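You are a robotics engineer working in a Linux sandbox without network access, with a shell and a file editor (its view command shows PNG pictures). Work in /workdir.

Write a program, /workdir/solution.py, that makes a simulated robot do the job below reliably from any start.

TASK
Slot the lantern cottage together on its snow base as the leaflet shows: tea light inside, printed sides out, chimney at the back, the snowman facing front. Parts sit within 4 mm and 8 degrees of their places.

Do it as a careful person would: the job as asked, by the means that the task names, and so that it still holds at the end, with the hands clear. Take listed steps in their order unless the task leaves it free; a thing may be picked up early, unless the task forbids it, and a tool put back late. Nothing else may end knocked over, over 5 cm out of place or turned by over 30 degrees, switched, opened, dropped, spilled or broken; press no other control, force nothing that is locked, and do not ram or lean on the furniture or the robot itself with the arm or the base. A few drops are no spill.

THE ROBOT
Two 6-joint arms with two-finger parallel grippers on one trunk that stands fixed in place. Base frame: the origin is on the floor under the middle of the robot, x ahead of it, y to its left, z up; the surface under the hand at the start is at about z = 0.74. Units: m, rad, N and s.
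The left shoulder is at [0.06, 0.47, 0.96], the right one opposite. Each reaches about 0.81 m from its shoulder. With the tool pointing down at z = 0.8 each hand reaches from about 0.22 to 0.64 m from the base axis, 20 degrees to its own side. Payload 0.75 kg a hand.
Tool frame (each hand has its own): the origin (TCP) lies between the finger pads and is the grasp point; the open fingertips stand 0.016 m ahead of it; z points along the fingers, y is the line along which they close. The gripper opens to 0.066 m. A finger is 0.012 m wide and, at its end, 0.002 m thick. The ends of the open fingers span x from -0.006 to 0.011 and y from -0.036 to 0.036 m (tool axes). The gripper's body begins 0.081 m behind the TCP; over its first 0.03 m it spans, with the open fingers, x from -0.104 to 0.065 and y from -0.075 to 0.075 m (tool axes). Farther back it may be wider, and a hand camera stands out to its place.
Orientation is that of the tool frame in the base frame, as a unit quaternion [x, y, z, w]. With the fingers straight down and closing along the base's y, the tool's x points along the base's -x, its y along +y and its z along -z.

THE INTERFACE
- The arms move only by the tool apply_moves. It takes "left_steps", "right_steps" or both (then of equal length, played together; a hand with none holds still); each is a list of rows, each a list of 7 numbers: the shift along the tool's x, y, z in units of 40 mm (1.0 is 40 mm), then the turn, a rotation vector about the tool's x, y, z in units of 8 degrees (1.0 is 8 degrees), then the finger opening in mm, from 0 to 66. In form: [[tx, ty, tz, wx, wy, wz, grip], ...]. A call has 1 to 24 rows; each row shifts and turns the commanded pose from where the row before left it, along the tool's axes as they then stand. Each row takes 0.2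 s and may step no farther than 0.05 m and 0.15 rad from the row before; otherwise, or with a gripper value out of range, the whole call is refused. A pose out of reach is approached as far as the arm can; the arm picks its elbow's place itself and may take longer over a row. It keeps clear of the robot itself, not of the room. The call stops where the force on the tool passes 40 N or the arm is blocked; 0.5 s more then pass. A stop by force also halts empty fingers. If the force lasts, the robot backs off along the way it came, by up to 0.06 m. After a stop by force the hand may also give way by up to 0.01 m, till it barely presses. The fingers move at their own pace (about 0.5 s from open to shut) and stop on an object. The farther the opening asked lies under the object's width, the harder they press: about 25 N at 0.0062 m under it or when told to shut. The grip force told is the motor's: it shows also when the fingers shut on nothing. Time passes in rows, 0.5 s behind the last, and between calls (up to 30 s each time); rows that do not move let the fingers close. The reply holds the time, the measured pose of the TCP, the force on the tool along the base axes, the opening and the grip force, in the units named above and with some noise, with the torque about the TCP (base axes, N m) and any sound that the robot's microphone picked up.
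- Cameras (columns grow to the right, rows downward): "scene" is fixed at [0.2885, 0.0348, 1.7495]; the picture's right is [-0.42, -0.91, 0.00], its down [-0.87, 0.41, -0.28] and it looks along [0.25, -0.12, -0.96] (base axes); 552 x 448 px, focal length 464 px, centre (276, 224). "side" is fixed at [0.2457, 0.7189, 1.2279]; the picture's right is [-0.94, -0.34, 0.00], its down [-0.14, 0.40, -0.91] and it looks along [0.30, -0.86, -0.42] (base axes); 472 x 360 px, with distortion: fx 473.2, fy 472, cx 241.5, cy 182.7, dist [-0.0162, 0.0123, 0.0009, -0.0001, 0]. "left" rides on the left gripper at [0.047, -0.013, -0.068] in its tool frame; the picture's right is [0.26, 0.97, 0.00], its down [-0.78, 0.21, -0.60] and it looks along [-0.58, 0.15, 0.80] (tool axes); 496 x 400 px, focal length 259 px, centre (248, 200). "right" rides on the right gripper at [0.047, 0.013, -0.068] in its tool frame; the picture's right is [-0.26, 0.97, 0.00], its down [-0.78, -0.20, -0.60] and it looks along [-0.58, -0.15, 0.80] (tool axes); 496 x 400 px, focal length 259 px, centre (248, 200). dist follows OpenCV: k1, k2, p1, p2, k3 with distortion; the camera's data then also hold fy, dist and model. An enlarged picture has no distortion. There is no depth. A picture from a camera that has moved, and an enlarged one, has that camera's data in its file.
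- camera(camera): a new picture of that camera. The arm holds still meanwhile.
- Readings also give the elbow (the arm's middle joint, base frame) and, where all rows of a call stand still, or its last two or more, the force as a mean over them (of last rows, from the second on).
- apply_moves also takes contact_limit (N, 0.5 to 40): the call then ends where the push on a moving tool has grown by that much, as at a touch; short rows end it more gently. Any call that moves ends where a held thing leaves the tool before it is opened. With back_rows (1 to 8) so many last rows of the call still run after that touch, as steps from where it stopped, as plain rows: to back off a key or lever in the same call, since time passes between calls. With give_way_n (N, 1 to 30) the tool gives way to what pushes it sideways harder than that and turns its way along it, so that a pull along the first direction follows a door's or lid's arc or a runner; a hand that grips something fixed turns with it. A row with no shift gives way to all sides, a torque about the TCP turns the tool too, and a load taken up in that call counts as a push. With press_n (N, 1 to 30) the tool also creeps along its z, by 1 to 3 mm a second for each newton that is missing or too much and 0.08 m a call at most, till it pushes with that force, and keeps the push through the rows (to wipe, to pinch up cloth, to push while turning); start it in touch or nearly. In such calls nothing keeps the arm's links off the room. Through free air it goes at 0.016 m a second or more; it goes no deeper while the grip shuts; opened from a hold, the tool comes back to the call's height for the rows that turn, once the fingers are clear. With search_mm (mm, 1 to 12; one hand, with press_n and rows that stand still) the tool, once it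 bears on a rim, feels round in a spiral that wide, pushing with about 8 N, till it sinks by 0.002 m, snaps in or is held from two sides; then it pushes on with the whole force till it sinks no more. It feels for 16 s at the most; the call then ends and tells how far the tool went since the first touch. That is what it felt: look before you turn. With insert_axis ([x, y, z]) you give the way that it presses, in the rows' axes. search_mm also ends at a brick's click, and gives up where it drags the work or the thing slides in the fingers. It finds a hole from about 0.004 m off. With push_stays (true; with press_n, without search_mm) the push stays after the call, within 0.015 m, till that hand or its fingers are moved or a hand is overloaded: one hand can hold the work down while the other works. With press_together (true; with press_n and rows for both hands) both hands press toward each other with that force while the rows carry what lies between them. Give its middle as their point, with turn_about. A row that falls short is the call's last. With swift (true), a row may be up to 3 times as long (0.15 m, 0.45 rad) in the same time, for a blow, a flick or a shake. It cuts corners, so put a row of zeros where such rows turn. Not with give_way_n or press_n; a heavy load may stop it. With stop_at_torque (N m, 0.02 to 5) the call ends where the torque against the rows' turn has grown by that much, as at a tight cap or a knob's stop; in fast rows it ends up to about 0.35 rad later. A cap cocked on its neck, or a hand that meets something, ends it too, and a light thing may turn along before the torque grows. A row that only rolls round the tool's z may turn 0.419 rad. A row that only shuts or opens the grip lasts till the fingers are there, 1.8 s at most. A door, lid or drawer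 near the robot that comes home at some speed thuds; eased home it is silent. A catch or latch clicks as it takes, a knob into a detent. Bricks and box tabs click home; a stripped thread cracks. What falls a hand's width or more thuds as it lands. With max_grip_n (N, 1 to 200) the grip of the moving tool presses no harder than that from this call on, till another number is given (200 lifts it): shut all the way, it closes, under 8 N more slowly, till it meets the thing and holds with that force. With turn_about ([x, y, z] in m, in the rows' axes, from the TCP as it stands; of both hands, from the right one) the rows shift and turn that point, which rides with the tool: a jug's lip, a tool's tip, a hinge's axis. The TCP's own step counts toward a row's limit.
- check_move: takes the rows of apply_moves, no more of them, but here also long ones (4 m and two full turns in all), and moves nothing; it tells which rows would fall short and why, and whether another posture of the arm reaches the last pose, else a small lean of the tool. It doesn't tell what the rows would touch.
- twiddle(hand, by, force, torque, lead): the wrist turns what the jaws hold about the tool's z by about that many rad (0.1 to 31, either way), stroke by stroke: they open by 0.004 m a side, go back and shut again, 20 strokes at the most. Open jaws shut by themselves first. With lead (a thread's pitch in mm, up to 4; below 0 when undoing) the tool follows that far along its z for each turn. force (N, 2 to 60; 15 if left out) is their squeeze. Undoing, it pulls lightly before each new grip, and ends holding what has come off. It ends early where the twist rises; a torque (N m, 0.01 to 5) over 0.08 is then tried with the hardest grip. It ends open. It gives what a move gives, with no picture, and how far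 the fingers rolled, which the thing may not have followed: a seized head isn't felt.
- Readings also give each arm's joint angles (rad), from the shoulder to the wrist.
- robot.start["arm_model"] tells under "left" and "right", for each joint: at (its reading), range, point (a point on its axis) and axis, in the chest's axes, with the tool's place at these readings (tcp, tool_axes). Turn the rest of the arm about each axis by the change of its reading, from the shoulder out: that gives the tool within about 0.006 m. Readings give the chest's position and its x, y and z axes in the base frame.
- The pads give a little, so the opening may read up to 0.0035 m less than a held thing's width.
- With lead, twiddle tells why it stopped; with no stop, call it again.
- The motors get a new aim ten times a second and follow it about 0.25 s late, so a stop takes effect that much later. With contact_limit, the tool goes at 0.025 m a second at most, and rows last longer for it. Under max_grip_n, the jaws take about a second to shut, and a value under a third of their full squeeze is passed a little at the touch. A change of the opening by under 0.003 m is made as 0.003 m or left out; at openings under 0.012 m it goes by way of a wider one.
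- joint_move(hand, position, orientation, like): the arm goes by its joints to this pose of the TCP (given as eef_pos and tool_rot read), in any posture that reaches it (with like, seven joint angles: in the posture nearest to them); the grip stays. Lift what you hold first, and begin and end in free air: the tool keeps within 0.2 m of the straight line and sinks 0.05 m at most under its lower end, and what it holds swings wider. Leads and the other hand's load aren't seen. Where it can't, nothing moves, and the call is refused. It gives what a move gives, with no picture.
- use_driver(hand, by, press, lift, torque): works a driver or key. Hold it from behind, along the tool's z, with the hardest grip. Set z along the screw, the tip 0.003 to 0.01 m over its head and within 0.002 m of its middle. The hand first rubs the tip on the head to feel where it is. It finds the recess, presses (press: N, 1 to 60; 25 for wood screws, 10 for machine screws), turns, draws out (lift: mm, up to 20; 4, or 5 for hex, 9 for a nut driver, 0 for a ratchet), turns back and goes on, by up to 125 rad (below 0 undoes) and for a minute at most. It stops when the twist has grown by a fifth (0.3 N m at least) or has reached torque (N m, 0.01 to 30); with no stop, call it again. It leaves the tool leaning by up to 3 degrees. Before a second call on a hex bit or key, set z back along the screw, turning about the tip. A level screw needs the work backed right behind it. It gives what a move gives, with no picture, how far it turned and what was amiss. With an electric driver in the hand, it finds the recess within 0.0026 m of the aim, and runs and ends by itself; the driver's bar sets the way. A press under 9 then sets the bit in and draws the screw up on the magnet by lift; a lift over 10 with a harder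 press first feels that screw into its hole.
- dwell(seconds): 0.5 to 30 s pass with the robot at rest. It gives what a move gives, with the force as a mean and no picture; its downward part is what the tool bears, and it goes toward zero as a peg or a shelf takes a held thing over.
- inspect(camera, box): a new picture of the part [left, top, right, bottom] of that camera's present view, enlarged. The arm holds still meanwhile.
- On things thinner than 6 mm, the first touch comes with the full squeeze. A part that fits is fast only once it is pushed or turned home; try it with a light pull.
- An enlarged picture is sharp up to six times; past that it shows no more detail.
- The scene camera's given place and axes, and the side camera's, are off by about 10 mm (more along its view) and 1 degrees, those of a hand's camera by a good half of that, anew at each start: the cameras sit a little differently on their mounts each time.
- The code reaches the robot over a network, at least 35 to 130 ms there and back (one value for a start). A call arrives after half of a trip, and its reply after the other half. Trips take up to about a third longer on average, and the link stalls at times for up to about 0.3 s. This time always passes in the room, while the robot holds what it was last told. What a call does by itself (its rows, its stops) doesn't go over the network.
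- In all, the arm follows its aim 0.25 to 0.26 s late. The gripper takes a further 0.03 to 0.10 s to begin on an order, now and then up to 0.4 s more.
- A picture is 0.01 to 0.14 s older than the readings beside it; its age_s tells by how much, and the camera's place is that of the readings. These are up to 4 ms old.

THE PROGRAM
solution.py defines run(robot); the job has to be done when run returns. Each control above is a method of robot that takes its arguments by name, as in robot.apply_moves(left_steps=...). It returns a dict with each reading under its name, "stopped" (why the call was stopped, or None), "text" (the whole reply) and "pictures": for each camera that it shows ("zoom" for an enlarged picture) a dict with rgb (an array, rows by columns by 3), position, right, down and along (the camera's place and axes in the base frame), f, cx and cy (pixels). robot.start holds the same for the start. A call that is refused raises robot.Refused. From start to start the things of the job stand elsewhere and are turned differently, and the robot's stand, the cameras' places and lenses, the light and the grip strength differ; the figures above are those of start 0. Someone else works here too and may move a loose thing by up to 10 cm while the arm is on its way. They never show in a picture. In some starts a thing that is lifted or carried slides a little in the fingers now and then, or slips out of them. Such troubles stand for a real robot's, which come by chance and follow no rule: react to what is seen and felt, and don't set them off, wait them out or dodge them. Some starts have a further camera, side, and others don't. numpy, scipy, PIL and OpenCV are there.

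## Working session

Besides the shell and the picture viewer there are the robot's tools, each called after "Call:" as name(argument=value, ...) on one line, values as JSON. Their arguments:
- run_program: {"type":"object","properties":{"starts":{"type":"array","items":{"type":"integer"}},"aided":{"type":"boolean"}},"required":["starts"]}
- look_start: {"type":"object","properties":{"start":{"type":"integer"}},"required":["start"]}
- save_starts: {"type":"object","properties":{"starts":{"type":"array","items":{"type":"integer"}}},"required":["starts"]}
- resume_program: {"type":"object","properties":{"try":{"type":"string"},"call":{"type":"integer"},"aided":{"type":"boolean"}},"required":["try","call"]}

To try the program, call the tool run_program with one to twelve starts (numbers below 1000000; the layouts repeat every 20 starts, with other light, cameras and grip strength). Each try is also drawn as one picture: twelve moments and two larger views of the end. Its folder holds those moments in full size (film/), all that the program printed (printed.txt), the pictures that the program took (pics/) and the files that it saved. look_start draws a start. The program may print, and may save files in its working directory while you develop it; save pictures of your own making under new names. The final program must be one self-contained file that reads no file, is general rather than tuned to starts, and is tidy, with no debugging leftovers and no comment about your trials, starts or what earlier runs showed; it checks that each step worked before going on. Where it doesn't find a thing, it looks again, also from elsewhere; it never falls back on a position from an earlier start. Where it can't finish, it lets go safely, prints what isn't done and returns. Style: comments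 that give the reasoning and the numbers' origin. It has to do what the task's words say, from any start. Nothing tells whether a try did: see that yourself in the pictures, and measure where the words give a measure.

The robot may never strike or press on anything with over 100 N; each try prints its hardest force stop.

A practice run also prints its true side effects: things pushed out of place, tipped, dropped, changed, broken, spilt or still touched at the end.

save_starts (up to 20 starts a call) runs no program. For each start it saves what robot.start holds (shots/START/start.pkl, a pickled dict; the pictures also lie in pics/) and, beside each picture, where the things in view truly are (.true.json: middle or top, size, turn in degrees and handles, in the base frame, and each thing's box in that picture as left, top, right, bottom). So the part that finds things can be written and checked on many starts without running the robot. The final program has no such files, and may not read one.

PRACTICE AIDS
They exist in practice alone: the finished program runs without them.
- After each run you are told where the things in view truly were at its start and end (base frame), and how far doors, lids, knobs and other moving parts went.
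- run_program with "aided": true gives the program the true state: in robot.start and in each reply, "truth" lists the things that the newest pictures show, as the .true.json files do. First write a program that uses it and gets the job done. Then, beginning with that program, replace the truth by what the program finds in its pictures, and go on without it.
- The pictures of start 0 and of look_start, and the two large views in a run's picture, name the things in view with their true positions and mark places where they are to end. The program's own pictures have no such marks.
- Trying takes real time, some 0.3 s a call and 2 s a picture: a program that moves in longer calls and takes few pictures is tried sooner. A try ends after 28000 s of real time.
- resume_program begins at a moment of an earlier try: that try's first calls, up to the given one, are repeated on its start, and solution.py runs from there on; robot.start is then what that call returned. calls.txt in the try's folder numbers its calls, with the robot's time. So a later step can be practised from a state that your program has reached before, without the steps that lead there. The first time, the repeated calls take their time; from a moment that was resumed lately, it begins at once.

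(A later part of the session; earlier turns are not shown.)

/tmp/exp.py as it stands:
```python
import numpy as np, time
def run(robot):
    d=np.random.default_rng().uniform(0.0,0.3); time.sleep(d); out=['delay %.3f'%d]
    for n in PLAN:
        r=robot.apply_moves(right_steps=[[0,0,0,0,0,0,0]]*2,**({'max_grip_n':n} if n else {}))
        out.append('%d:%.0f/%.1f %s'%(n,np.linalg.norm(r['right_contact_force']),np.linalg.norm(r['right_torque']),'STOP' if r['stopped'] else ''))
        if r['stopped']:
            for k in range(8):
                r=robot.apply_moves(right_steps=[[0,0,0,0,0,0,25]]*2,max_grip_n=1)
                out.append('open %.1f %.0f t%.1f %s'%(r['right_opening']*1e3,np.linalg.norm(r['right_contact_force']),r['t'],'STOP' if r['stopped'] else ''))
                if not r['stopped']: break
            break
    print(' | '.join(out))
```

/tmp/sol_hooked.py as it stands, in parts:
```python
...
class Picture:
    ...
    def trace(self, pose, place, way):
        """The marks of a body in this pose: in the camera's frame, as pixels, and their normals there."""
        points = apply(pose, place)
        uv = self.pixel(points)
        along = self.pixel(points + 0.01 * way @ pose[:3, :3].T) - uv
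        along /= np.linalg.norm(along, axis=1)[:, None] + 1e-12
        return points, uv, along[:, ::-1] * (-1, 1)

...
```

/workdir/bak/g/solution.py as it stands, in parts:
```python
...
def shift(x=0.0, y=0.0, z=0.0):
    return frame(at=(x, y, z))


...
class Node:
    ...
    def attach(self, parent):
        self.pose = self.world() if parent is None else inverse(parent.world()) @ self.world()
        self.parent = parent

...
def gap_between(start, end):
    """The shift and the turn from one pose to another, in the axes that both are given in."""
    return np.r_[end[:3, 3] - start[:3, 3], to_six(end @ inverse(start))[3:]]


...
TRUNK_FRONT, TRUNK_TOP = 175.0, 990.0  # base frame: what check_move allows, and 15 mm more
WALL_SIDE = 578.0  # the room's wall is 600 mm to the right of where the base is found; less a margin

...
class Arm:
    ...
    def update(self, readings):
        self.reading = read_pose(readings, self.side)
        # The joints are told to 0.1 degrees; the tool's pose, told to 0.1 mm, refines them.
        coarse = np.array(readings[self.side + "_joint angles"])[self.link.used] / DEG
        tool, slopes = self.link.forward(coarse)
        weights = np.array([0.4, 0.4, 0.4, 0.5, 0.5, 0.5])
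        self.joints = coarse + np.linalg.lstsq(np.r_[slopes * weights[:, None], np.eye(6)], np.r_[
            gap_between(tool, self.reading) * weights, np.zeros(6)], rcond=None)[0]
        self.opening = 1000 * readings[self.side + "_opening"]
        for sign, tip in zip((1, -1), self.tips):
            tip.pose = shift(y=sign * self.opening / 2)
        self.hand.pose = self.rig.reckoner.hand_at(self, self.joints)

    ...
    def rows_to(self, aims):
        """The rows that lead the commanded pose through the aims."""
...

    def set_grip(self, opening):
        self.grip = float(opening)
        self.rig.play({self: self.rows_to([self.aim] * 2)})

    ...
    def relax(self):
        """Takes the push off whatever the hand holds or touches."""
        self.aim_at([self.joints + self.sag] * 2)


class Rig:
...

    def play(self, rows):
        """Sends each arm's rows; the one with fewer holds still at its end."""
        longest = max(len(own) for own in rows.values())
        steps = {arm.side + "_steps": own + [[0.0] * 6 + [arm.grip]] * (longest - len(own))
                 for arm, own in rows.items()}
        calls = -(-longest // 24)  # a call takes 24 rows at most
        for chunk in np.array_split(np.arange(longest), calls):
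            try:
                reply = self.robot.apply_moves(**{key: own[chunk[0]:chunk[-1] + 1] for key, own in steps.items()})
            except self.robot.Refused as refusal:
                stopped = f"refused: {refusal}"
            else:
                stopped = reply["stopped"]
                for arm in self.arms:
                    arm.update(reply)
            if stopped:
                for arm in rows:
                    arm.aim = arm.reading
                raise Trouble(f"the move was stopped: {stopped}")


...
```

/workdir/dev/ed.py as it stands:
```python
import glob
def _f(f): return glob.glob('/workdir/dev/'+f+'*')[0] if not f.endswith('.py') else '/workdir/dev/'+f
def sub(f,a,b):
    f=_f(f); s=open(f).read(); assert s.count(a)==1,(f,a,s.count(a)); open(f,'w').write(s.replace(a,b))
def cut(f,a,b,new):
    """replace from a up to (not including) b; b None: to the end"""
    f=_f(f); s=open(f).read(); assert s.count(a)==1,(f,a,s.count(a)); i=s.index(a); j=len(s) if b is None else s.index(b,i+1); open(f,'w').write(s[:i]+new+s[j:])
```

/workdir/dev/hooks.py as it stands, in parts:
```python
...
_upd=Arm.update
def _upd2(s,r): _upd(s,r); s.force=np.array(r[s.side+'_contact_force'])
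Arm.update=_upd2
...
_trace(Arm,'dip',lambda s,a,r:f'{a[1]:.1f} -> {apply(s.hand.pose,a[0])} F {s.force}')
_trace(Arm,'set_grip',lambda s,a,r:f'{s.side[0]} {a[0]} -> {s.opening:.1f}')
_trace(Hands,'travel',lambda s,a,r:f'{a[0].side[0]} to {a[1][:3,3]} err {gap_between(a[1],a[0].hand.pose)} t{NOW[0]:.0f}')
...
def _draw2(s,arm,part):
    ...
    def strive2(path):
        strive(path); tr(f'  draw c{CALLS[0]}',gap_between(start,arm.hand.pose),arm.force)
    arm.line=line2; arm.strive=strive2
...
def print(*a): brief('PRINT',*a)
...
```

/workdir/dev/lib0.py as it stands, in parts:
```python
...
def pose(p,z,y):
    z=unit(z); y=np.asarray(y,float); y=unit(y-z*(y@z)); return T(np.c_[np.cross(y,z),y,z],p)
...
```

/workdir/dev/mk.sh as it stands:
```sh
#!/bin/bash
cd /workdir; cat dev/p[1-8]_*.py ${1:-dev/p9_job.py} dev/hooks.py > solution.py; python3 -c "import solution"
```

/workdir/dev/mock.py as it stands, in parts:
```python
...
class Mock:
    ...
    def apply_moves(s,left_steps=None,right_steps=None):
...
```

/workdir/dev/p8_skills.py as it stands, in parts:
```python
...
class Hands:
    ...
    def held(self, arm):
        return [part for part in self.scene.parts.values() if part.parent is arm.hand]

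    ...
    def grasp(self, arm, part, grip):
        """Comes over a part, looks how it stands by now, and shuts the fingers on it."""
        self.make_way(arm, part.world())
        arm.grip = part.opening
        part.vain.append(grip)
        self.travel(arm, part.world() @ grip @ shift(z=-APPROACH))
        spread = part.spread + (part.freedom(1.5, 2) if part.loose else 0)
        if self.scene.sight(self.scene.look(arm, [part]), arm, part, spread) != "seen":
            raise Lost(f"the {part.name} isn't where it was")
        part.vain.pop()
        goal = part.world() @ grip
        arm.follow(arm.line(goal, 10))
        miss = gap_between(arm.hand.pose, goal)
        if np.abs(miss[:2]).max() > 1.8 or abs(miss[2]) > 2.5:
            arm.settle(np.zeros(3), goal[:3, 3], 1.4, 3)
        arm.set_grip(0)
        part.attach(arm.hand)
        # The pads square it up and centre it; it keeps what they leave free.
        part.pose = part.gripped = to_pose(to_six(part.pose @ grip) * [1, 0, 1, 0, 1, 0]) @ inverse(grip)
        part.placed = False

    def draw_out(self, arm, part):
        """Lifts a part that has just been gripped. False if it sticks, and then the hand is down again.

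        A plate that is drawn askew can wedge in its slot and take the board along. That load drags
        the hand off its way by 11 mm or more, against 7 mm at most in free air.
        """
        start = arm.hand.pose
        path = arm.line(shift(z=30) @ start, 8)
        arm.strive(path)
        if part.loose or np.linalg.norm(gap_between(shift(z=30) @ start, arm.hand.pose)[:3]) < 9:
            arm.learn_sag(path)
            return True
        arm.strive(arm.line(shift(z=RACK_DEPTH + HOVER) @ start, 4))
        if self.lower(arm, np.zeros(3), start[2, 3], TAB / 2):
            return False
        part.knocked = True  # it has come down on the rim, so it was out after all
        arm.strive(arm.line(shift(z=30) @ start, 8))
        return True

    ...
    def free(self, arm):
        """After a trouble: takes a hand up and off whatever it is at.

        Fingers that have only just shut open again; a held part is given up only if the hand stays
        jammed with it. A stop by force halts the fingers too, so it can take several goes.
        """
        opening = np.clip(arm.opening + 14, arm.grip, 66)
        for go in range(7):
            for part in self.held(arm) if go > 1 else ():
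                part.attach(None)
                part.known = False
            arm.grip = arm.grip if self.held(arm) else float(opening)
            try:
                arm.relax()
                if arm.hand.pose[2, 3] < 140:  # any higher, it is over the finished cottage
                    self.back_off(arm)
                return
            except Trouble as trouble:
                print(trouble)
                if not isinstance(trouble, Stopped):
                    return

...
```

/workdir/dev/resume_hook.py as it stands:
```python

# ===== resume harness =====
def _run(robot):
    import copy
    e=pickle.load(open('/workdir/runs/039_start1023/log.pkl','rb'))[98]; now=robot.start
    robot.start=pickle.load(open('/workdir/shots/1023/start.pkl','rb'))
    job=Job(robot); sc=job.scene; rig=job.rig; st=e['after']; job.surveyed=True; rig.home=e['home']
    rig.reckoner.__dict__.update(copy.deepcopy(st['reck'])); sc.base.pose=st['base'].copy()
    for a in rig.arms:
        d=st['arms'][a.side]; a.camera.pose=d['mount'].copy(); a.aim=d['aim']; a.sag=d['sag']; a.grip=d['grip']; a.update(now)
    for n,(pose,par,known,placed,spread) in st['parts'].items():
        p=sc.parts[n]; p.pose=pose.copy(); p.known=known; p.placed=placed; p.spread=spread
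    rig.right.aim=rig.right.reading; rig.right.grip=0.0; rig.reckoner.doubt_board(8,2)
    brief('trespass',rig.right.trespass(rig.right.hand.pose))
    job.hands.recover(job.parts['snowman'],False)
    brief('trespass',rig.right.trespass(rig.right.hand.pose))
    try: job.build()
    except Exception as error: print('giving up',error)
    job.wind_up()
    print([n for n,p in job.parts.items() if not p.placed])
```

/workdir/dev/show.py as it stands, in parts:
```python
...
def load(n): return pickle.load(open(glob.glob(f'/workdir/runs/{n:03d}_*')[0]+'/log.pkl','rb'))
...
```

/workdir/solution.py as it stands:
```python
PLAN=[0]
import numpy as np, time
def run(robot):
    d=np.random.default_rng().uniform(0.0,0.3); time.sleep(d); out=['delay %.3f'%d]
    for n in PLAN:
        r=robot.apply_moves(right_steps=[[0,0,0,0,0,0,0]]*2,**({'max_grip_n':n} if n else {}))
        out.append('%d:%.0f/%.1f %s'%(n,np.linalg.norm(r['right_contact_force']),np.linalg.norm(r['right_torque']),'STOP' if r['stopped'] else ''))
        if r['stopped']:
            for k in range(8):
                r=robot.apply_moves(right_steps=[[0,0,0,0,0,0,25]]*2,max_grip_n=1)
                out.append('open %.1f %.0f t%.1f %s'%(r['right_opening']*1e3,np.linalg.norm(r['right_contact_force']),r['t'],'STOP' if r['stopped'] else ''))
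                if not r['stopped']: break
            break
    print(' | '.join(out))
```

Call:
resume_program(try="039_start1023", call=338, aided=true)

```text
start 1023: the program ran to its end; ended at 652 s after 1 calls; force stops 0; side effects: lc snowman is still touched; picture: runs/049_start1023/film.png
truly, at the start (base frame, m): back gable middle [0.6, 0.245, 0.807], turned -90.0 degrees; door gable middle [0.6, 0.14, 0.807], turned -90.0 degrees; side wall middle [0.52, 0.245, 0.788], turned -90.0 degrees; side wall middle [0.52, 0.15, 0.788], turned -90.0 degrees; tall fir foot middle [0.6, -0.225, 0.786], turned -90.0 degrees; tall fir top middle [0.6, -0.32, 0.801], turned -90.0 degrees; short fir foot middle [0.52, -0.225, 0.78], turned -90.0 degrees; short fir top middle [0.52, -0.32, 0.791], turned -90.0 degrees; picket fence middle [0.43, -0.23, 0.774], turned -90.0 degrees; snowman middle [0.43, -0.32, 0.783], turned -90.0 degrees; battery tea light middle [0.413, 0.14, 0.767], turned -139.0 degrees; snowy roof middle [0.349, 0.234, 0.778], turned 99.0 degrees; chimney middle [0.395, -0.11, 0.768], turned -90.0 degrees; snow base middle [0.52, -0.04, 0.759], turned -90.0 degrees; blue project board middle [0.5, -0.04, 0.751], turned -90.0 degrees
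truly, at the end (base frame, m): back gable middle [0.462, -0.173, 0.809], turned 90.0 degrees; door gable middle [0.399, -0.172, 0.809], turned -90.0 degrees; side wall middle [0.431, -0.133, 0.79], turned 180.0 degrees; tall fir foot middle [0.431, -0.085, 0.788], turned -90.0 degrees; tall fir top middle [0.43, -0.085, 0.813], turned 0.0 degrees; short fir foot middle [0.419, -0.261, 0.782], turned -90.0 degrees; short fir top middle [0.419, -0.261, 0.802], turned 0.0 degrees; picket fence middle [0.314, -0.362, 0.774], turned -90.0 degrees; snowman middle [0.314, -0.452, 0.783], turned -90.0 degrees; snowy roof middle [0.43, -0.173, 0.849], turned -90.0 degrees; chimney middle [0.454, -0.173, 0.885], turned -179.0 degrees; blue project board middle [0.385, -0.172, 0.751], turned -90.0 degrees; snow base middle [0.406, -0.173, 0.759], turned -90.0 degrees; folded red t-shirt middle [0.495, 0.655, 0.771], turned -89.0 degrees; folded red t-shirt middle [0.505, 0.659, 0.75], turned -91.0 degrees
delay 0.203 | 0:7/0.2
```

Call:
resume_program(try="039_start1023", call=338, aided=true)

```text
start 1023: the program ran to its end; ended at 652 s after 1 calls; force stops 0; side effects: lc snowman is still touched; picture: runs/050_start1023/film.png
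truly, at the start (base frame, m): back gable middle [0.6, 0.245, 0.807], turned -90.0 degrees; door gable middle [0.6, 0.14, 0.807], turned -90.0 degrees; side wall middle [0.52, 0.245, 0.788], turned -90.0 degrees; side wall middle [0.52, 0.15, 0.788], turned -90.0 degrees; tall fir foot middle [0.6, -0.225, 0.786], turned -90.0 degrees; tall fir top middle [0.6, -0.32, 0.801], turned -90.0 degrees; short fir foot middle [0.52, -0.225, 0.78], turned -90.0 degrees; short fir top middle [0.52, -0.32, 0.791], turned -90.0 degrees; picket fence middle [0.43, -0.23, 0.774], turned -90.0 degrees; snowman middle [0.43, -0.32, 0.783], turned -90.0 degrees; battery tea light middle [0.413, 0.14, 0.767], turned -139.0 degrees; snowy roof middle [0.349, 0.234, 0.778], turned 99.0 degrees; chimney middle [0.395, -0.11, 0.768], turned -90.0 degrees; snow base middle [0.52, -0.04, 0.759], turned -90.0 degrees; blue project board middle [0.5, -0.04, 0.751], turned -90.0 degrees
truly, at the end (base frame, m): back gable middle [0.462, -0.173, 0.809], turned 90.0 degrees; door gable middle [0.399, -0.172, 0.809], turned -90.0 degrees; side wall middle [0.431, -0.133, 0.79], turned 180.0 degrees; tall fir foot middle [0.431, -0.085, 0.788], turned -90.0 degrees; tall fir top middle [0.43, -0.085, 0.813], turned 0.0 degrees; short fir foot middle [0.419, -0.261, 0.782], turned -90.0 degrees; short fir top middle [0.419, -0.261, 0.802], turned 0.0 degrees; picket fence middle [0.314, -0.362, 0.774], turned -90.0 degrees; snowman middle [0.314, -0.452, 0.783], turned -90.0 degrees; snowy roof middle [0.43, -0.173, 0.849], turned -90.0 degrees; chimney middle [0.454, -0.173, 0.885], turned -179.0 degrees; blue project board middle [0.385, -0.172, 0.751], turned -90.0 degrees; snow base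 middle [0.406, -0.173, 0.759], turned -90.0 degrees; folded red t-shirt middle [0.495, 0.655, 0.771], turned -89.0 degrees; folded red t-shirt middle [0.505, 0.659, 0.75], turned -91.0 degrees
delay 0.293 | 0:7/0.2
```

```bash
cd /workdir; n=$(ls runs | wc -l); sed -i 's/d=np.random.default_rng().uniform(0.0,0.3)/import os; d,PLAN=CASES[(len(os.listdir("\/workdir\/runs"))-N0)%len(CASES)]/' /tmp/exp.py; (echo "N0=$n; CASES=[(0.0,[200]),(0.04,[0]),(0.0,[15,200])]"; cat /tmp/exp.py) > solution.py
```

```text
(no output)
```

Call:
resume_program(try="039_start1023", call=338, aided=true)

```text
start 1023: the program ran to its end; ended at 652 s after 1 calls; force stops 0; side effects: lc snowman is still touched; picture: runs/051_start1023/film.png
truly, at the start (base frame, m): back gable middle [0.6, 0.245, 0.807], turned -90.0 degrees; door gable middle [0.6, 0.14, 0.807], turned -90.0 degrees; side wall middle [0.52, 0.245, 0.788], turned -90.0 degrees; side wall middle [0.52, 0.15, 0.788], turned -90.0 degrees; tall fir foot middle [0.6, -0.225, 0.786], turned -90.0 degrees; tall fir top middle [0.6, -0.32, 0.801], turned -90.0 degrees; short fir foot middle [0.52, -0.225, 0.78], turned -90.0 degrees; short fir top middle [0.52, -0.32, 0.791], turned -90.0 degrees; picket fence middle [0.43, -0.23, 0.774], turned -90.0 degrees; snowman middle [0.43, -0.32, 0.783], turned -90.0 degrees; battery tea light middle [0.413, 0.14, 0.767], turned -139.0 degrees; snowy roof middle [0.349, 0.234, 0.778], turned 99.0 degrees; chimney middle [0.395, -0.11, 0.768], turned -90.0 degrees; snow base middle [0.52, -0.04, 0.759], turned -90.0 degrees; blue project board middle [0.5, -0.04, 0.751], turned -90.0 degrees
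truly, at the end (base frame, m): back gable middle [0.462, -0.173, 0.809], turned 90.0 degrees; door gable middle [0.399, -0.172, 0.809], turned -90.0 degrees; side wall middle [0.431, -0.133, 0.79], turned 180.0 degrees; tall fir foot middle [0.431, -0.085, 0.788], turned -90.0 degrees; tall fir top middle [0.43, -0.085, 0.813], turned 0.0 degrees; short fir foot middle [0.419, -0.261, 0.782], turned -90.0 degrees; short fir top middle [0.419, -0.261, 0.802], turned 0.0 degrees; picket fence middle [0.314, -0.362, 0.774], turned -90.0 degrees; snowman middle [0.314, -0.452, 0.783], turned -90.0 degrees; snowy roof middle [0.43, -0.173, 0.849], turned -90.0 degrees; chimney middle [0.454, -0.173, 0.885], turned -179.0 degrees; blue project board middle [0.385, -0.172, 0.751], turned -90.0 degrees; snow base middle [0.406, -0.173, 0.759], turned -90.0 degrees; folded red t-shirt middle [0.495, 0.655, 0.771], turned -89.0 degrees; folded red t-shirt middle [0.505, 0.659, 0.75], turned -91.0 degrees
delay 0.040 | 0:7/0.2
```

Call:
resume_program(try="039_start1023", call=338, aided=true)

```text
start 1023: the program ran to its end; ended at 655 s after 2 calls; force stops 0; side effects: lc snowman is still touched; picture: runs/052_start1023/film.png
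truly, at the start (base frame, m): back gable middle [0.6, 0.245, 0.807], turned -90.0 degrees; door gable middle [0.6, 0.14, 0.807], turned -90.0 degrees; side wall middle [0.52, 0.245, 0.788], turned -90.0 degrees; side wall middle [0.52, 0.15, 0.788], turned -90.0 degrees; tall fir foot middle [0.6, -0.225, 0.786], turned -90.0 degrees; tall fir top middle [0.6, -0.32, 0.801], turned -90.0 degrees; short fir foot middle [0.52, -0.225, 0.78], turned -90.0 degrees; short fir top middle [0.52, -0.32, 0.791], turned -90.0 degrees; picket fence middle [0.43, -0.23, 0.774], turned -90.0 degrees; snowman middle [0.43, -0.32, 0.783], turned -90.0 degrees; battery tea light middle [0.413, 0.14, 0.767], turned -139.0 degrees; snowy roof middle [0.349, 0.234, 0.778], turned 99.0 degrees; chimney middle [0.395, -0.11, 0.768], turned -90.0 degrees; snow base middle [0.52, -0.04, 0.759], turned -90.0 degrees; blue project board middle [0.5, -0.04, 0.751], turned -90.0 degrees
truly, at the end (base frame, m): back gable middle [0.462, -0.173, 0.809], turned 90.0 degrees; door gable middle [0.399, -0.172, 0.809], turned -90.0 degrees; side wall middle [0.431, -0.133, 0.79], turned 180.0 degrees; tall fir foot middle [0.431, -0.085, 0.788], turned -90.0 degrees; tall fir top middle [0.43, -0.085, 0.813], turned 0.0 degrees; short fir foot middle [0.419, -0.261, 0.782], turned -90.0 degrees; short fir top middle [0.419, -0.261, 0.802], turned 0.0 degrees; picket fence middle [0.314, -0.362, 0.774], turned -90.0 degrees; snowman middle [0.313, -0.452, 0.783], turned -90.0 degrees; snowy roof middle [0.43, -0.173, 0.849], turned -90.0 degrees; chimney middle [0.454, -0.173, 0.885], turned -179.0 degrees; blue project board middle [0.385, -0.172, 0.751], turned -90.0 degrees; snow base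 middle [0.406, -0.173, 0.759], turned -90.0 degrees; folded red t-shirt middle [0.495, 0.655, 0.771], turned -89.0 degrees; folded red t-shirt middle [0.505, 0.659, 0.75], turned -91.0 degrees
delay 0.000 | 15:3/0.2  | 200:2/0.1
```

Call:
resume_program(try="039_start1023", call=338, aided=true)

```text
start 1023: the program ran to its end; ended at 655 s after 3 calls; force stops 2, the hardest at 40 N; side effects: none; picture: runs/053_start1023/film.png
truly, at the start (base frame, m): back gable middle [0.6, 0.245, 0.807], turned -90.0 degrees; door gable middle [0.6, 0.14, 0.807], turned -90.0 degrees; side wall middle [0.52, 0.245, 0.788], turned -90.0 degrees; side wall middle [0.52, 0.15, 0.788], turned -90.0 degrees; tall fir foot middle [0.6, -0.225, 0.786], turned -90.0 degrees; tall fir top middle [0.6, -0.32, 0.801], turned -90.0 degrees; short fir foot middle [0.52, -0.225, 0.78], turned -90.0 degrees; short fir top middle [0.52, -0.32, 0.791], turned -90.0 degrees; picket fence middle [0.43, -0.23, 0.774], turned -90.0 degrees; snowman middle [0.43, -0.32, 0.783], turned -90.0 degrees; battery tea light middle [0.413, 0.14, 0.767], turned -139.0 degrees; snowy roof middle [0.349, 0.234, 0.778], turned 99.0 degrees; chimney middle [0.395, -0.11, 0.768], turned -90.0 degrees; snow base middle [0.52, -0.04, 0.759], turned -90.0 degrees; blue project board middle [0.5, -0.04, 0.751], turned -90.0 degrees
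truly, at the end (base frame, m): back gable middle [0.466, -0.177, 0.809], turned 89.0 degrees; door gable middle [0.403, -0.176, 0.809], turned -91.0 degrees; side wall middle [0.435, -0.136, 0.79], turned 179.0 degrees; tall fir foot middle [0.436, -0.089, 0.788], turned -92.0 degrees; tall fir top middle [0.436, -0.089, 0.812], turned -4.0 degrees; short fir foot middle [0.423, -0.265, 0.782], turned -91.0 degrees; short fir top middle [0.423, -0.265, 0.802], turned -1.0 degrees; picket fence middle [0.317, -0.365, 0.774], turned -91.0 degrees; snowman middle [0.319, -0.455, 0.783], turned -91.0 degrees; snowy roof middle [0.434, -0.177, 0.849], turned -91.0 degrees; chimney middle [0.457, -0.177, 0.885], turned 179.0 degrees; blue project board middle [0.39, -0.176, 0.751], turned -91.0 degrees; snow base middle [0.41, -0.176, 0.759], turned -91.0 degrees; folded red t-shirt middle [0.495, 0.655, 0.771], turned -89.0 degrees; folded red t-shirt middle [0.505, 0.659, 0.75], turned -91.0 degrees
delay 0.000 | 200:47/5.5 STOP | open 5.3 1 t654.1 STOP | open 24.7 2 t655.3
```

```bash
cd /workdir; python3 - <<'E'
import re,glob,numpy as np
rows=[]
for f in sorted(glob.glob('runs/03[89]_*/trace.txt')):
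    part=None
    for l in open(f):
        if l.startswith('grasp'): part=' '.join(l.split()[3:-2])
        m=re.match(r'  draw c(\d+) \[(.*?)\] \[(.*?)\]',l)
        if m: rows.append((f[5:18],part,int(m[1]),np.array(m[2].split(),float),np.array(m[3].split(),float)))
F=np.array([r[4] for r in rows]); print(len(rows),np.percentile(F[:,2],[0,1,5,25,50,75,100]))
for r in sorted(rows,key=lambda r:r[4][2])[:14]: print(r[0],r[1],r[2],r[3],r[4])
E
sed -n '/def sight/,$p' dev/p7_scene.py | head -90
```

```text
350 [-6.6 -6.4 -6.  -5.4 -5.  -4.6 29.9]
038_start1007 snowman 372 [-2.4  0.1 29.5 -0.3 -0.  -0.1] [-0.3  0.5 -6.6]
039_start1023 tea light 56 [-0.2  0.5 30.   0.1 -0.1  0.1] [ 0.4  0.8 -6.6]
038_start1011 roof 278 [-1.   0.1 30.3 -0.2 -0.2  0.1] [ 0.8  1.2 -6.5]
038_start1010 chimney 214 [ 0.3 -0.8 30.   0.1  0.  -0. ] [ 0.7  0.2 -6.4]
038_start1013 fence 407 [-1.7 -0.9 29.9 -0.1  0.4  0.3] [-1.1 -1.4 -6.4]
039_start1021 short fir top 301 [-0.9 -0.2 29.5  0.  -0.3 -0.1] [ 0.  -0.1 -6.4]
039_start1024 snowman 411 [-1.4 -0.1 29.6 -0.3 -0.2 -0.2] [-0.8 -0.1 -6.4]
038_start1013 snowman 384 [-2.   0.2 30.1  0.  -0.3  0.1] [-1.3  1.  -6.3]
039_start1020 left wall 138 [-2.5 -0.  27.8  0.   0.3 -0.3] [ 0.1 -0.4 -6.3]
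039_start1025 fence 349 [ 0.2 -0.1 30.8  0.  -0.1 -0.2] [ 0.   0.8 -6.3]
038_start1019 roof 158 [-1.4  2.3 29.3  0.4 -0.1  0.6] [-0.1 -0.1 -6.2]
039_start1021 tea light 36 [-1.8  1.4 30.7  0.  -0.1  0.2] [-0.3  1.3 -6.2]
039_start1023 roof 173 [-3.   0.7 29.9  0.2 -0.2  0.2] [ 0.   0.4 -6.1]
039_start1025 snowman 328 [-0.6 -0.4 30.  -0.1 -0.1  0.2] [ 2.1  0.8 -6.1]
    def sight(self, picture, arm, part, spread=LOOSE_FIT):
        """Measures how a part stands by now. It is "seen", or else "unclear" or "gone" and keeps its pose."""
        before = part.pose
        found, expected = self.measure(picture, arm, part, part.stances(), spread)
        if found > max(6, 0.45 * expected):  # shadows and blur may spoil up to half of the marks
            return "seen"
        part.pose = before
        return "gone" if found < 0.25 * expected - 3 else "unclear"

    def check(self, arm, part, neighbours=(), covered=False):
        """Looks whether a part sits in its place, and its neighbours still do.

        If it isn't seen, it is to be sought, unless the hand's load may have covered it.
        """
        picture = self.look(arm, [part])
        for other in neighbours:
            self.sight(picture, arm, other)
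            other.placed = other.sits()
        part.known = self.sight(picture, arm, part) in ("seen", "unclear")[:1 + covered]
        part.placed = part.known and part.sits()
        return part.placed

    def strangers(self, picture, arm, radius):
        """Places around the board where the picture shows something that no model explains.

        Returns them, the likeliest first, with the picture's colour cast.
        """
        error, owners = picture.misfit(self.bodies(arm))
        pixels = np.stack(np.meshgrid(*[np.arange(n, dtype=float) for n in picture.size]), -1)
        ground = picture.at_height(pixels, 0.5 * radius)
        near = ((ground[..., :2] > BOARD_LOW - 58) & (ground[..., :2] < BOARD_HIGH + [0, 90])).all(-1)
        near &= cv2.dilate((owners >= len(self.things())).astype(np.uint8), np.ones((25, 25), np.uint8)) == 0
        odd, cast = np.zeros(near.shape, np.uint8), np.zeros(3)
        for index in (-1, 1, 0):  # the table, the base and the board, each against its own usual look
            own = near & (owners == index)
            if own.sum() > 500:
                cast = np.median(error[own], axis=0)
                odd[own] = unlikeness(error[own] - cast) > 0.22
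        size = radius * picture.f / picture.camera.world()[2, 3]
        odd = cv2.morphologyEx(odd, cv2.MORPH_OPEN, np.ones((5, 5), np.uint8))  # thinner streaks are edges
        heat, places = cv2.GaussianBlur(odd.astype(np.float32), (0, 0), 0.6 * size), []
        while heat.max() > 0.22 and len(places) < 4:
            v, u = np.unravel_index(heat.argmax(), heat.shape)
            places.append(ground[v, u])
            cv2.circle(heat, (int(u), int(v)), int(2.5 * size), 0, -1)
        return places, cast

    def identify(self, picture, arm, part, place, cast):
        """Tries each way in which the part may rest near a place. True if the best explains the picture."""
        size = part.radius * picture.f / picture.camera.world()[2, 3]
        picture, others = picture.around(place, 3.5 * size + 10), self.scenery(arm, part)
        image, without = features(picture.smoothed(0.8)) - cast, unlikeness(picture.misfit(others, cast)[0])
        reach, centre, before = int(1.2 * size), picture.project(place), part.pose

        def laid(rest, uv):
            """The part's pose if it rests so and its middle shows at this pixel."""
            middle = apply(rest, part.middle)
            floor = float(floor_under(picture.at_height(uv, middle[2])))
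            return shift(*(picture.at_height(uv, middle[2] + floor) - middle)[:2], floor) @ rest

        # First its patches of colour are pushed over the picture, to where they explain it best.
        guesses = []
        for rest in part.rests:
            part.pose = laid(rest, centre)
            ids, _, _, colours = picture.draw([part])
            gains = np.zeros((2 * reach + 1,) * 2, np.float32)
            for face in np.setdiff1d(ids, 0):
                better = np.pad(without - unlikeness(image - features(colours[face])), reach)
                gains += cv2.matchTemplate(better.astype(np.float32), (ids == face).astype(np.float32), cv2.TM_CCORR)
            _, gain, _, move = cv2.minMaxLoc(gains)
            guesses.append((gain, laid(rest, centre + move - reach)))
        guesses = [(pose, None) for _, pose in sorted(guesses, key=lambda guess: -guess[0])[:7]]
        if part.rack is not None and np.linalg.norm(place - apply(part.rack, part.middle)) < part.radius + 20:
            part.pose = part.rack
            guesses += [(stance, SLOTTED) for stance in part.stances()]
        # Then the edges decide among the best of these.
        results = [(0, 0, before, part.spread)]
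        for pose, racked in guesses:
            part.pose = pose
            fit = Fit(picture, others + [part], {part: racked or part.freedom(4, 8)},
                      (int(0.2 * size) + 4, int(0.1 * size) + 3, 4, 3))
            error, owners = picture.misfit(others + [part], cast)
            gain = (without - unlikeness(error))[owners == len(others)].sum() / (np.pi * size ** 2)
            share, hits = fit.support()
            if share > 0.55 and hits > 12:  # it would look much the same standing where its rack is, but can't
                results.append((gain * share * (1.3 if racked else 1), share, part.pose, fit.spread(part)))
        score, _, pose, spread = max(results, key=lambda result: result[0])
        part.known = score > 0.025
        part.pose, part.spread = (pose, spread) if part.known else results[0][2:]
        return part.known
```

```bash
cd /workdir; python3 - <<'E'
import pickle,numpy as np,cv2
L=pickle.load(open('runs/044_start1023/log.pkl','rb'))
ims=[]
for i in (0,1,4,7,11,24):
    for k in ('raw','ov'):
        im=L[i]['pic']['rgb'] if k=='raw' else L[i]['overlay']
        ims.append(cv2.resize(np.ascontiguousarray(im[60:190,200:310]),None,fx=2.4,fy=2.4,interpolation=cv2.INTER_CUBIC))
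top=np.hstack(ims[0::2]); bot=np.hstack(ims[1::2])
extra=np.hstack([L[25]['pic']['rgb'],L[24]['pic']['rgb'],L[28]['pic']['rgb']]); extra=np.pad(extra,((0,0),(0,top.shape[1]-extra.shape[1]),(0,0)))
cv2.imwrite('/tmp/a.png',np.vstack([top,bot,extra])[...,::-1])
E
```

```text
(no output)
```

View /tmp/a.png

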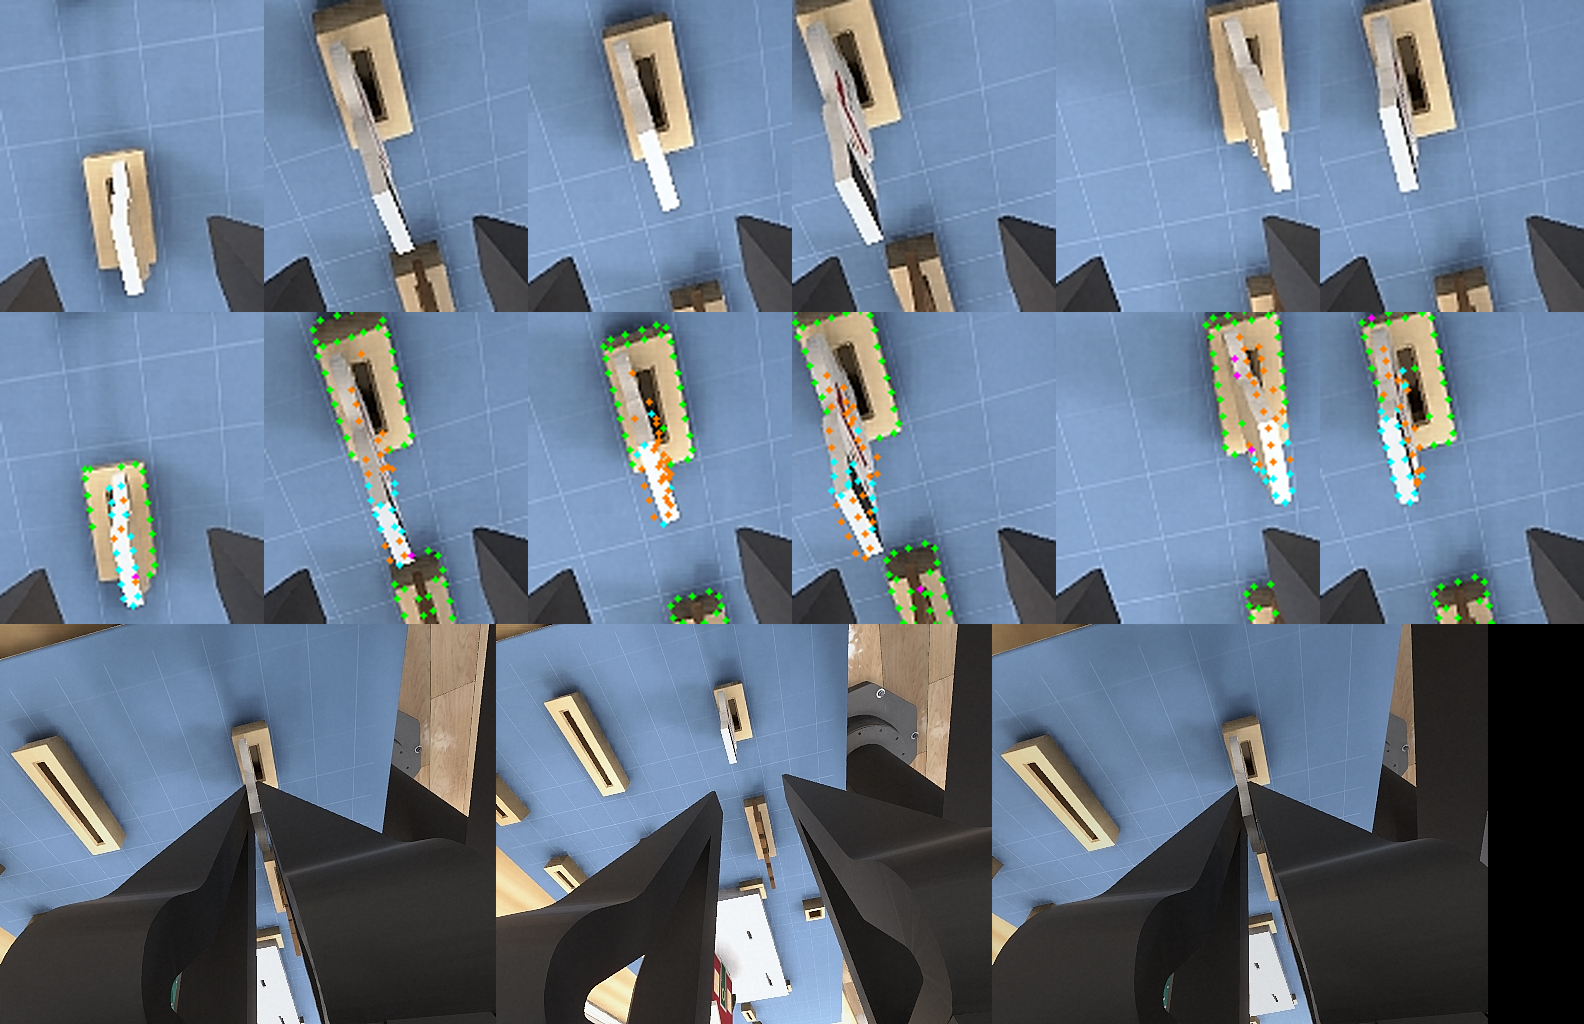

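```bash
cd /workdir; python3 - <<'E'
exec(open('/workdir/dev/ed.py').read())
sub('p6','''    def set_grip(self, opening):
        self.grip = float(opening)
        self.rig.play({self: self.rows_to([self.aim] * 2)})''','''    def set_grip(self, opening, squeeze=FULL_SQUEEZE):
        self.grip = float(opening)
        self.rig.play({self: self.rows_to([self.aim] * 2)}, squeeze)''')
sub('p6','''    def play(self, rows):''','''    def play(self, rows, squeeze=FULL_SQUEEZE):''')
sub('p6','''                reply = self.robot.apply_moves(**{key: own[chunk[0]:chunk[-1] + 1] for key, own in steps.items()})''',
'''                reply = self.robot.apply_moves(
                    max_grip_n=squeeze, **{key: own[chunk[0]:chunk[-1] + 1] for key, own in steps.items()})''')
sub('p6','''WALL_SIDE = 578.0''','''FULL_SQUEEZE = 200  # N, the number that lifts the limit on the grip
WALL_SIDE = 578.0''')
sub('p6','''        self.opening = 1000 * readings[self.side + "_opening"]
''','''        self.opening = 1000 * readings[self.side + "_opening"]
        self.load = -readings[self.side + "_contact_force"][2]
''')
sub('p8','''        arm.set_grip(0)
        part.attach(arm.hand)''','''        arm.set_grip(0, 15)  # slowly, so as not to fling it about; the next move brings the full squeeze
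        part.attach(arm.hand)''')
sub('p8','''That load drags
        the hand off its way by 11 mm or more, against 7 mm at most in free air.
''','''That load drags
        the hand off its way or shows as a force; in free air these stay under 7 mm and 7 N.
''')
sub('p8','''        if part.loose or np.linalg.norm(gap_between(shift(z=30) @ start, arm.hand.pose)[:3]) < 9:
''','''        if part.loose or np.linalg.norm(gap_between(shift(z=30) @ start, arm.hand.pose)[:3]) < 9 and arm.load < 14:
''')
cut('p8','        opening = np.clip(arm.opening + 14, arm.grip, 66)','                arm.relax()\n                if arm.hand.pose[2, 3] < 140','''        opening = arm.grip or min(arm.opening + 14, 66)
        for go in range(7):
            for part in self.held(arm) if go > 1 else ():
                part.attach(None)
                part.known = False
            try:
                if not self.held(arm):
                    arm.set_grip(opening, 1)  # the low limit takes the squeeze off even if they are halted
''')
sub('hooks.py',"def _upd2(s,r): _upd(s,r); s.force=np.array(r[s.side+'_contact_force'])","def _upd2(s,r): _upd(s,r); s.force=np.array(r[s.side+'_contact_force']); s.ff=r[s.side+'_finger_force']")
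sub('hooks.py',"gap_between(start,arm.hand.pose),arm.force)","gap_between(start,arm.hand.pose),arm.force,'ff',arm.ff)")
sub('hooks.py',"f'{s.side[0]} {a[0]} -> {s.opening:.1f}')","f'{s.side[0]} {a[0]} -> {s.opening:.1f} ff {s.ff}')")
E
sed -n '/def free/,/def recover/p' dev/p8_skills.py; grep -n "apply_moves" dev/mock.py
bash dev/mk.sh; cat dev/resume_hook.py >> solution.py; python3 -c "import solution"
```

```text
    def free(self, arm):
        """After a trouble: takes a hand up and off whatever it is at.

        Fingers that have only just shut open again; a held part is given up only if the hand stays
        jammed with it. A stop by force halts the fingers too, so it can take several goes.
        """
        opening = arm.grip or min(arm.opening + 14, 66)
        for go in range(7):
            for part in self.held(arm) if go > 1 else ():
                part.attach(None)
                part.known = False
            try:
                if not self.held(arm):
                    arm.set_grip(opening, 1)  # the low limit takes the squeeze off even if they are halted
                arm.relax()
                if arm.hand.pose[2, 3] < 140:  # any higher, it is over the finished cottage
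                    self.back_off(arm)
                return
            except Trouble as trouble:
                print(trouble)
                if not isinstance(trouble, Stopped):
                    return

    def recover(self, part, lost):
25:    def apply_moves(s,left_steps=None,right_steps=None):
```

Call:
resume_program(try="039_start1023", call=339, aided=true)

```text
start 1023: the program ran to its end; ended at 1853 s after 796 calls; force stops 29, the hardest at 89 N; side effects: none; picture: runs/054_start1023/film.png
truly, at the start (base frame, m): back gable middle [0.6, 0.245, 0.807], turned -90.0 degrees; door gable middle [0.6, 0.14, 0.807], turned -90.0 degrees; side wall middle [0.52, 0.245, 0.788], turned -90.0 degrees; side wall middle [0.52, 0.15, 0.788], turned -90.0 degrees; tall fir foot middle [0.6, -0.225, 0.786], turned -90.0 degrees; tall fir top middle [0.6, -0.32, 0.801], turned -90.0 degrees; short fir foot middle [0.52, -0.225, 0.78], turned -90.0 degrees; short fir top middle [0.52, -0.32, 0.791], turned -90.0 degrees; picket fence middle [0.43, -0.23, 0.774], turned -90.0 degrees; snowman middle [0.43, -0.32, 0.783], turned -90.0 degrees; battery tea light middle [0.413, 0.14, 0.767], turned -139.0 degrees; snowy roof middle [0.349, 0.234, 0.778], turned 99.0 degrees; chimney middle [0.395, -0.11, 0.768], turned -90.0 degrees; snow base middle [0.52, -0.04, 0.759], turned -90.0 degrees; blue project board middle [0.5, -0.04, 0.751], turned -90.0 degrees
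truly, at the end (base frame, m): back gable middle [0.454, -0.22, 0.809], turned 73.0 degrees; door gable middle [0.394, -0.201, 0.809], turned -108.0 degrees; side wall middle [0.435, -0.175, 0.791], turned 163.0 degrees; side wall middle [0.412, -0.25, 0.79], turned -17.0 degrees; tall fir foot middle [0.45, -0.127, 0.788], turned -107.0 degrees; tall fir top middle [0.45, -0.127, 0.812], turned -17.0 degrees; short fir foot middle [0.388, -0.292, 0.782], turned -107.0 degrees; short fir top middle [0.388, -0.292, 0.803], turned -17.0 degrees; picket fence middle [0.258, -0.358, 0.774], turned -107.0 degrees; snowman middle [0.235, -0.447, 0.784], turned -107.0 degrees; snowy roof middle [0.424, -0.211, 0.849], turned -107.0 degrees; chimney middle [0.448, -0.218, 0.885], turned 163.0 degrees; folded red t-shirt middle [0.495, 0.655, 0.771], turned -89.0 degrees; folded red t-shirt middle [0.505, 0.659, 0.75], turned -91.0 degrees
t hand didn't get there; c773 PRINT snowman: the right hand didn't get there; c779 travel TROUBLE the right hand didn't get there; c779 PRINT snowman: the right hand didn't get there; c784 travel TROUBLE the right hand didn't get there; c784 PRINT snowman: the right hand didn't get there; c788 PRINT snowman: the snowman doesn't get to its place; c796 PRINT giving up the snowman doesn't get to its place; c796 travel TROUBLE there is no clear way for the right arm; c796 PRINT While winding up: there is no clear way for the right arm; c796 travel TROUBLE there is no clear way for the right arm; c796 PRINT While winding up: there is no clear way for the right arm; c796 PRINT ['snowman', 'fence']
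{'apply_moves': 1233, 'camera': 21} placed 11 real 1367 cpu 114 sim 1852 calls 796 pics 31
```

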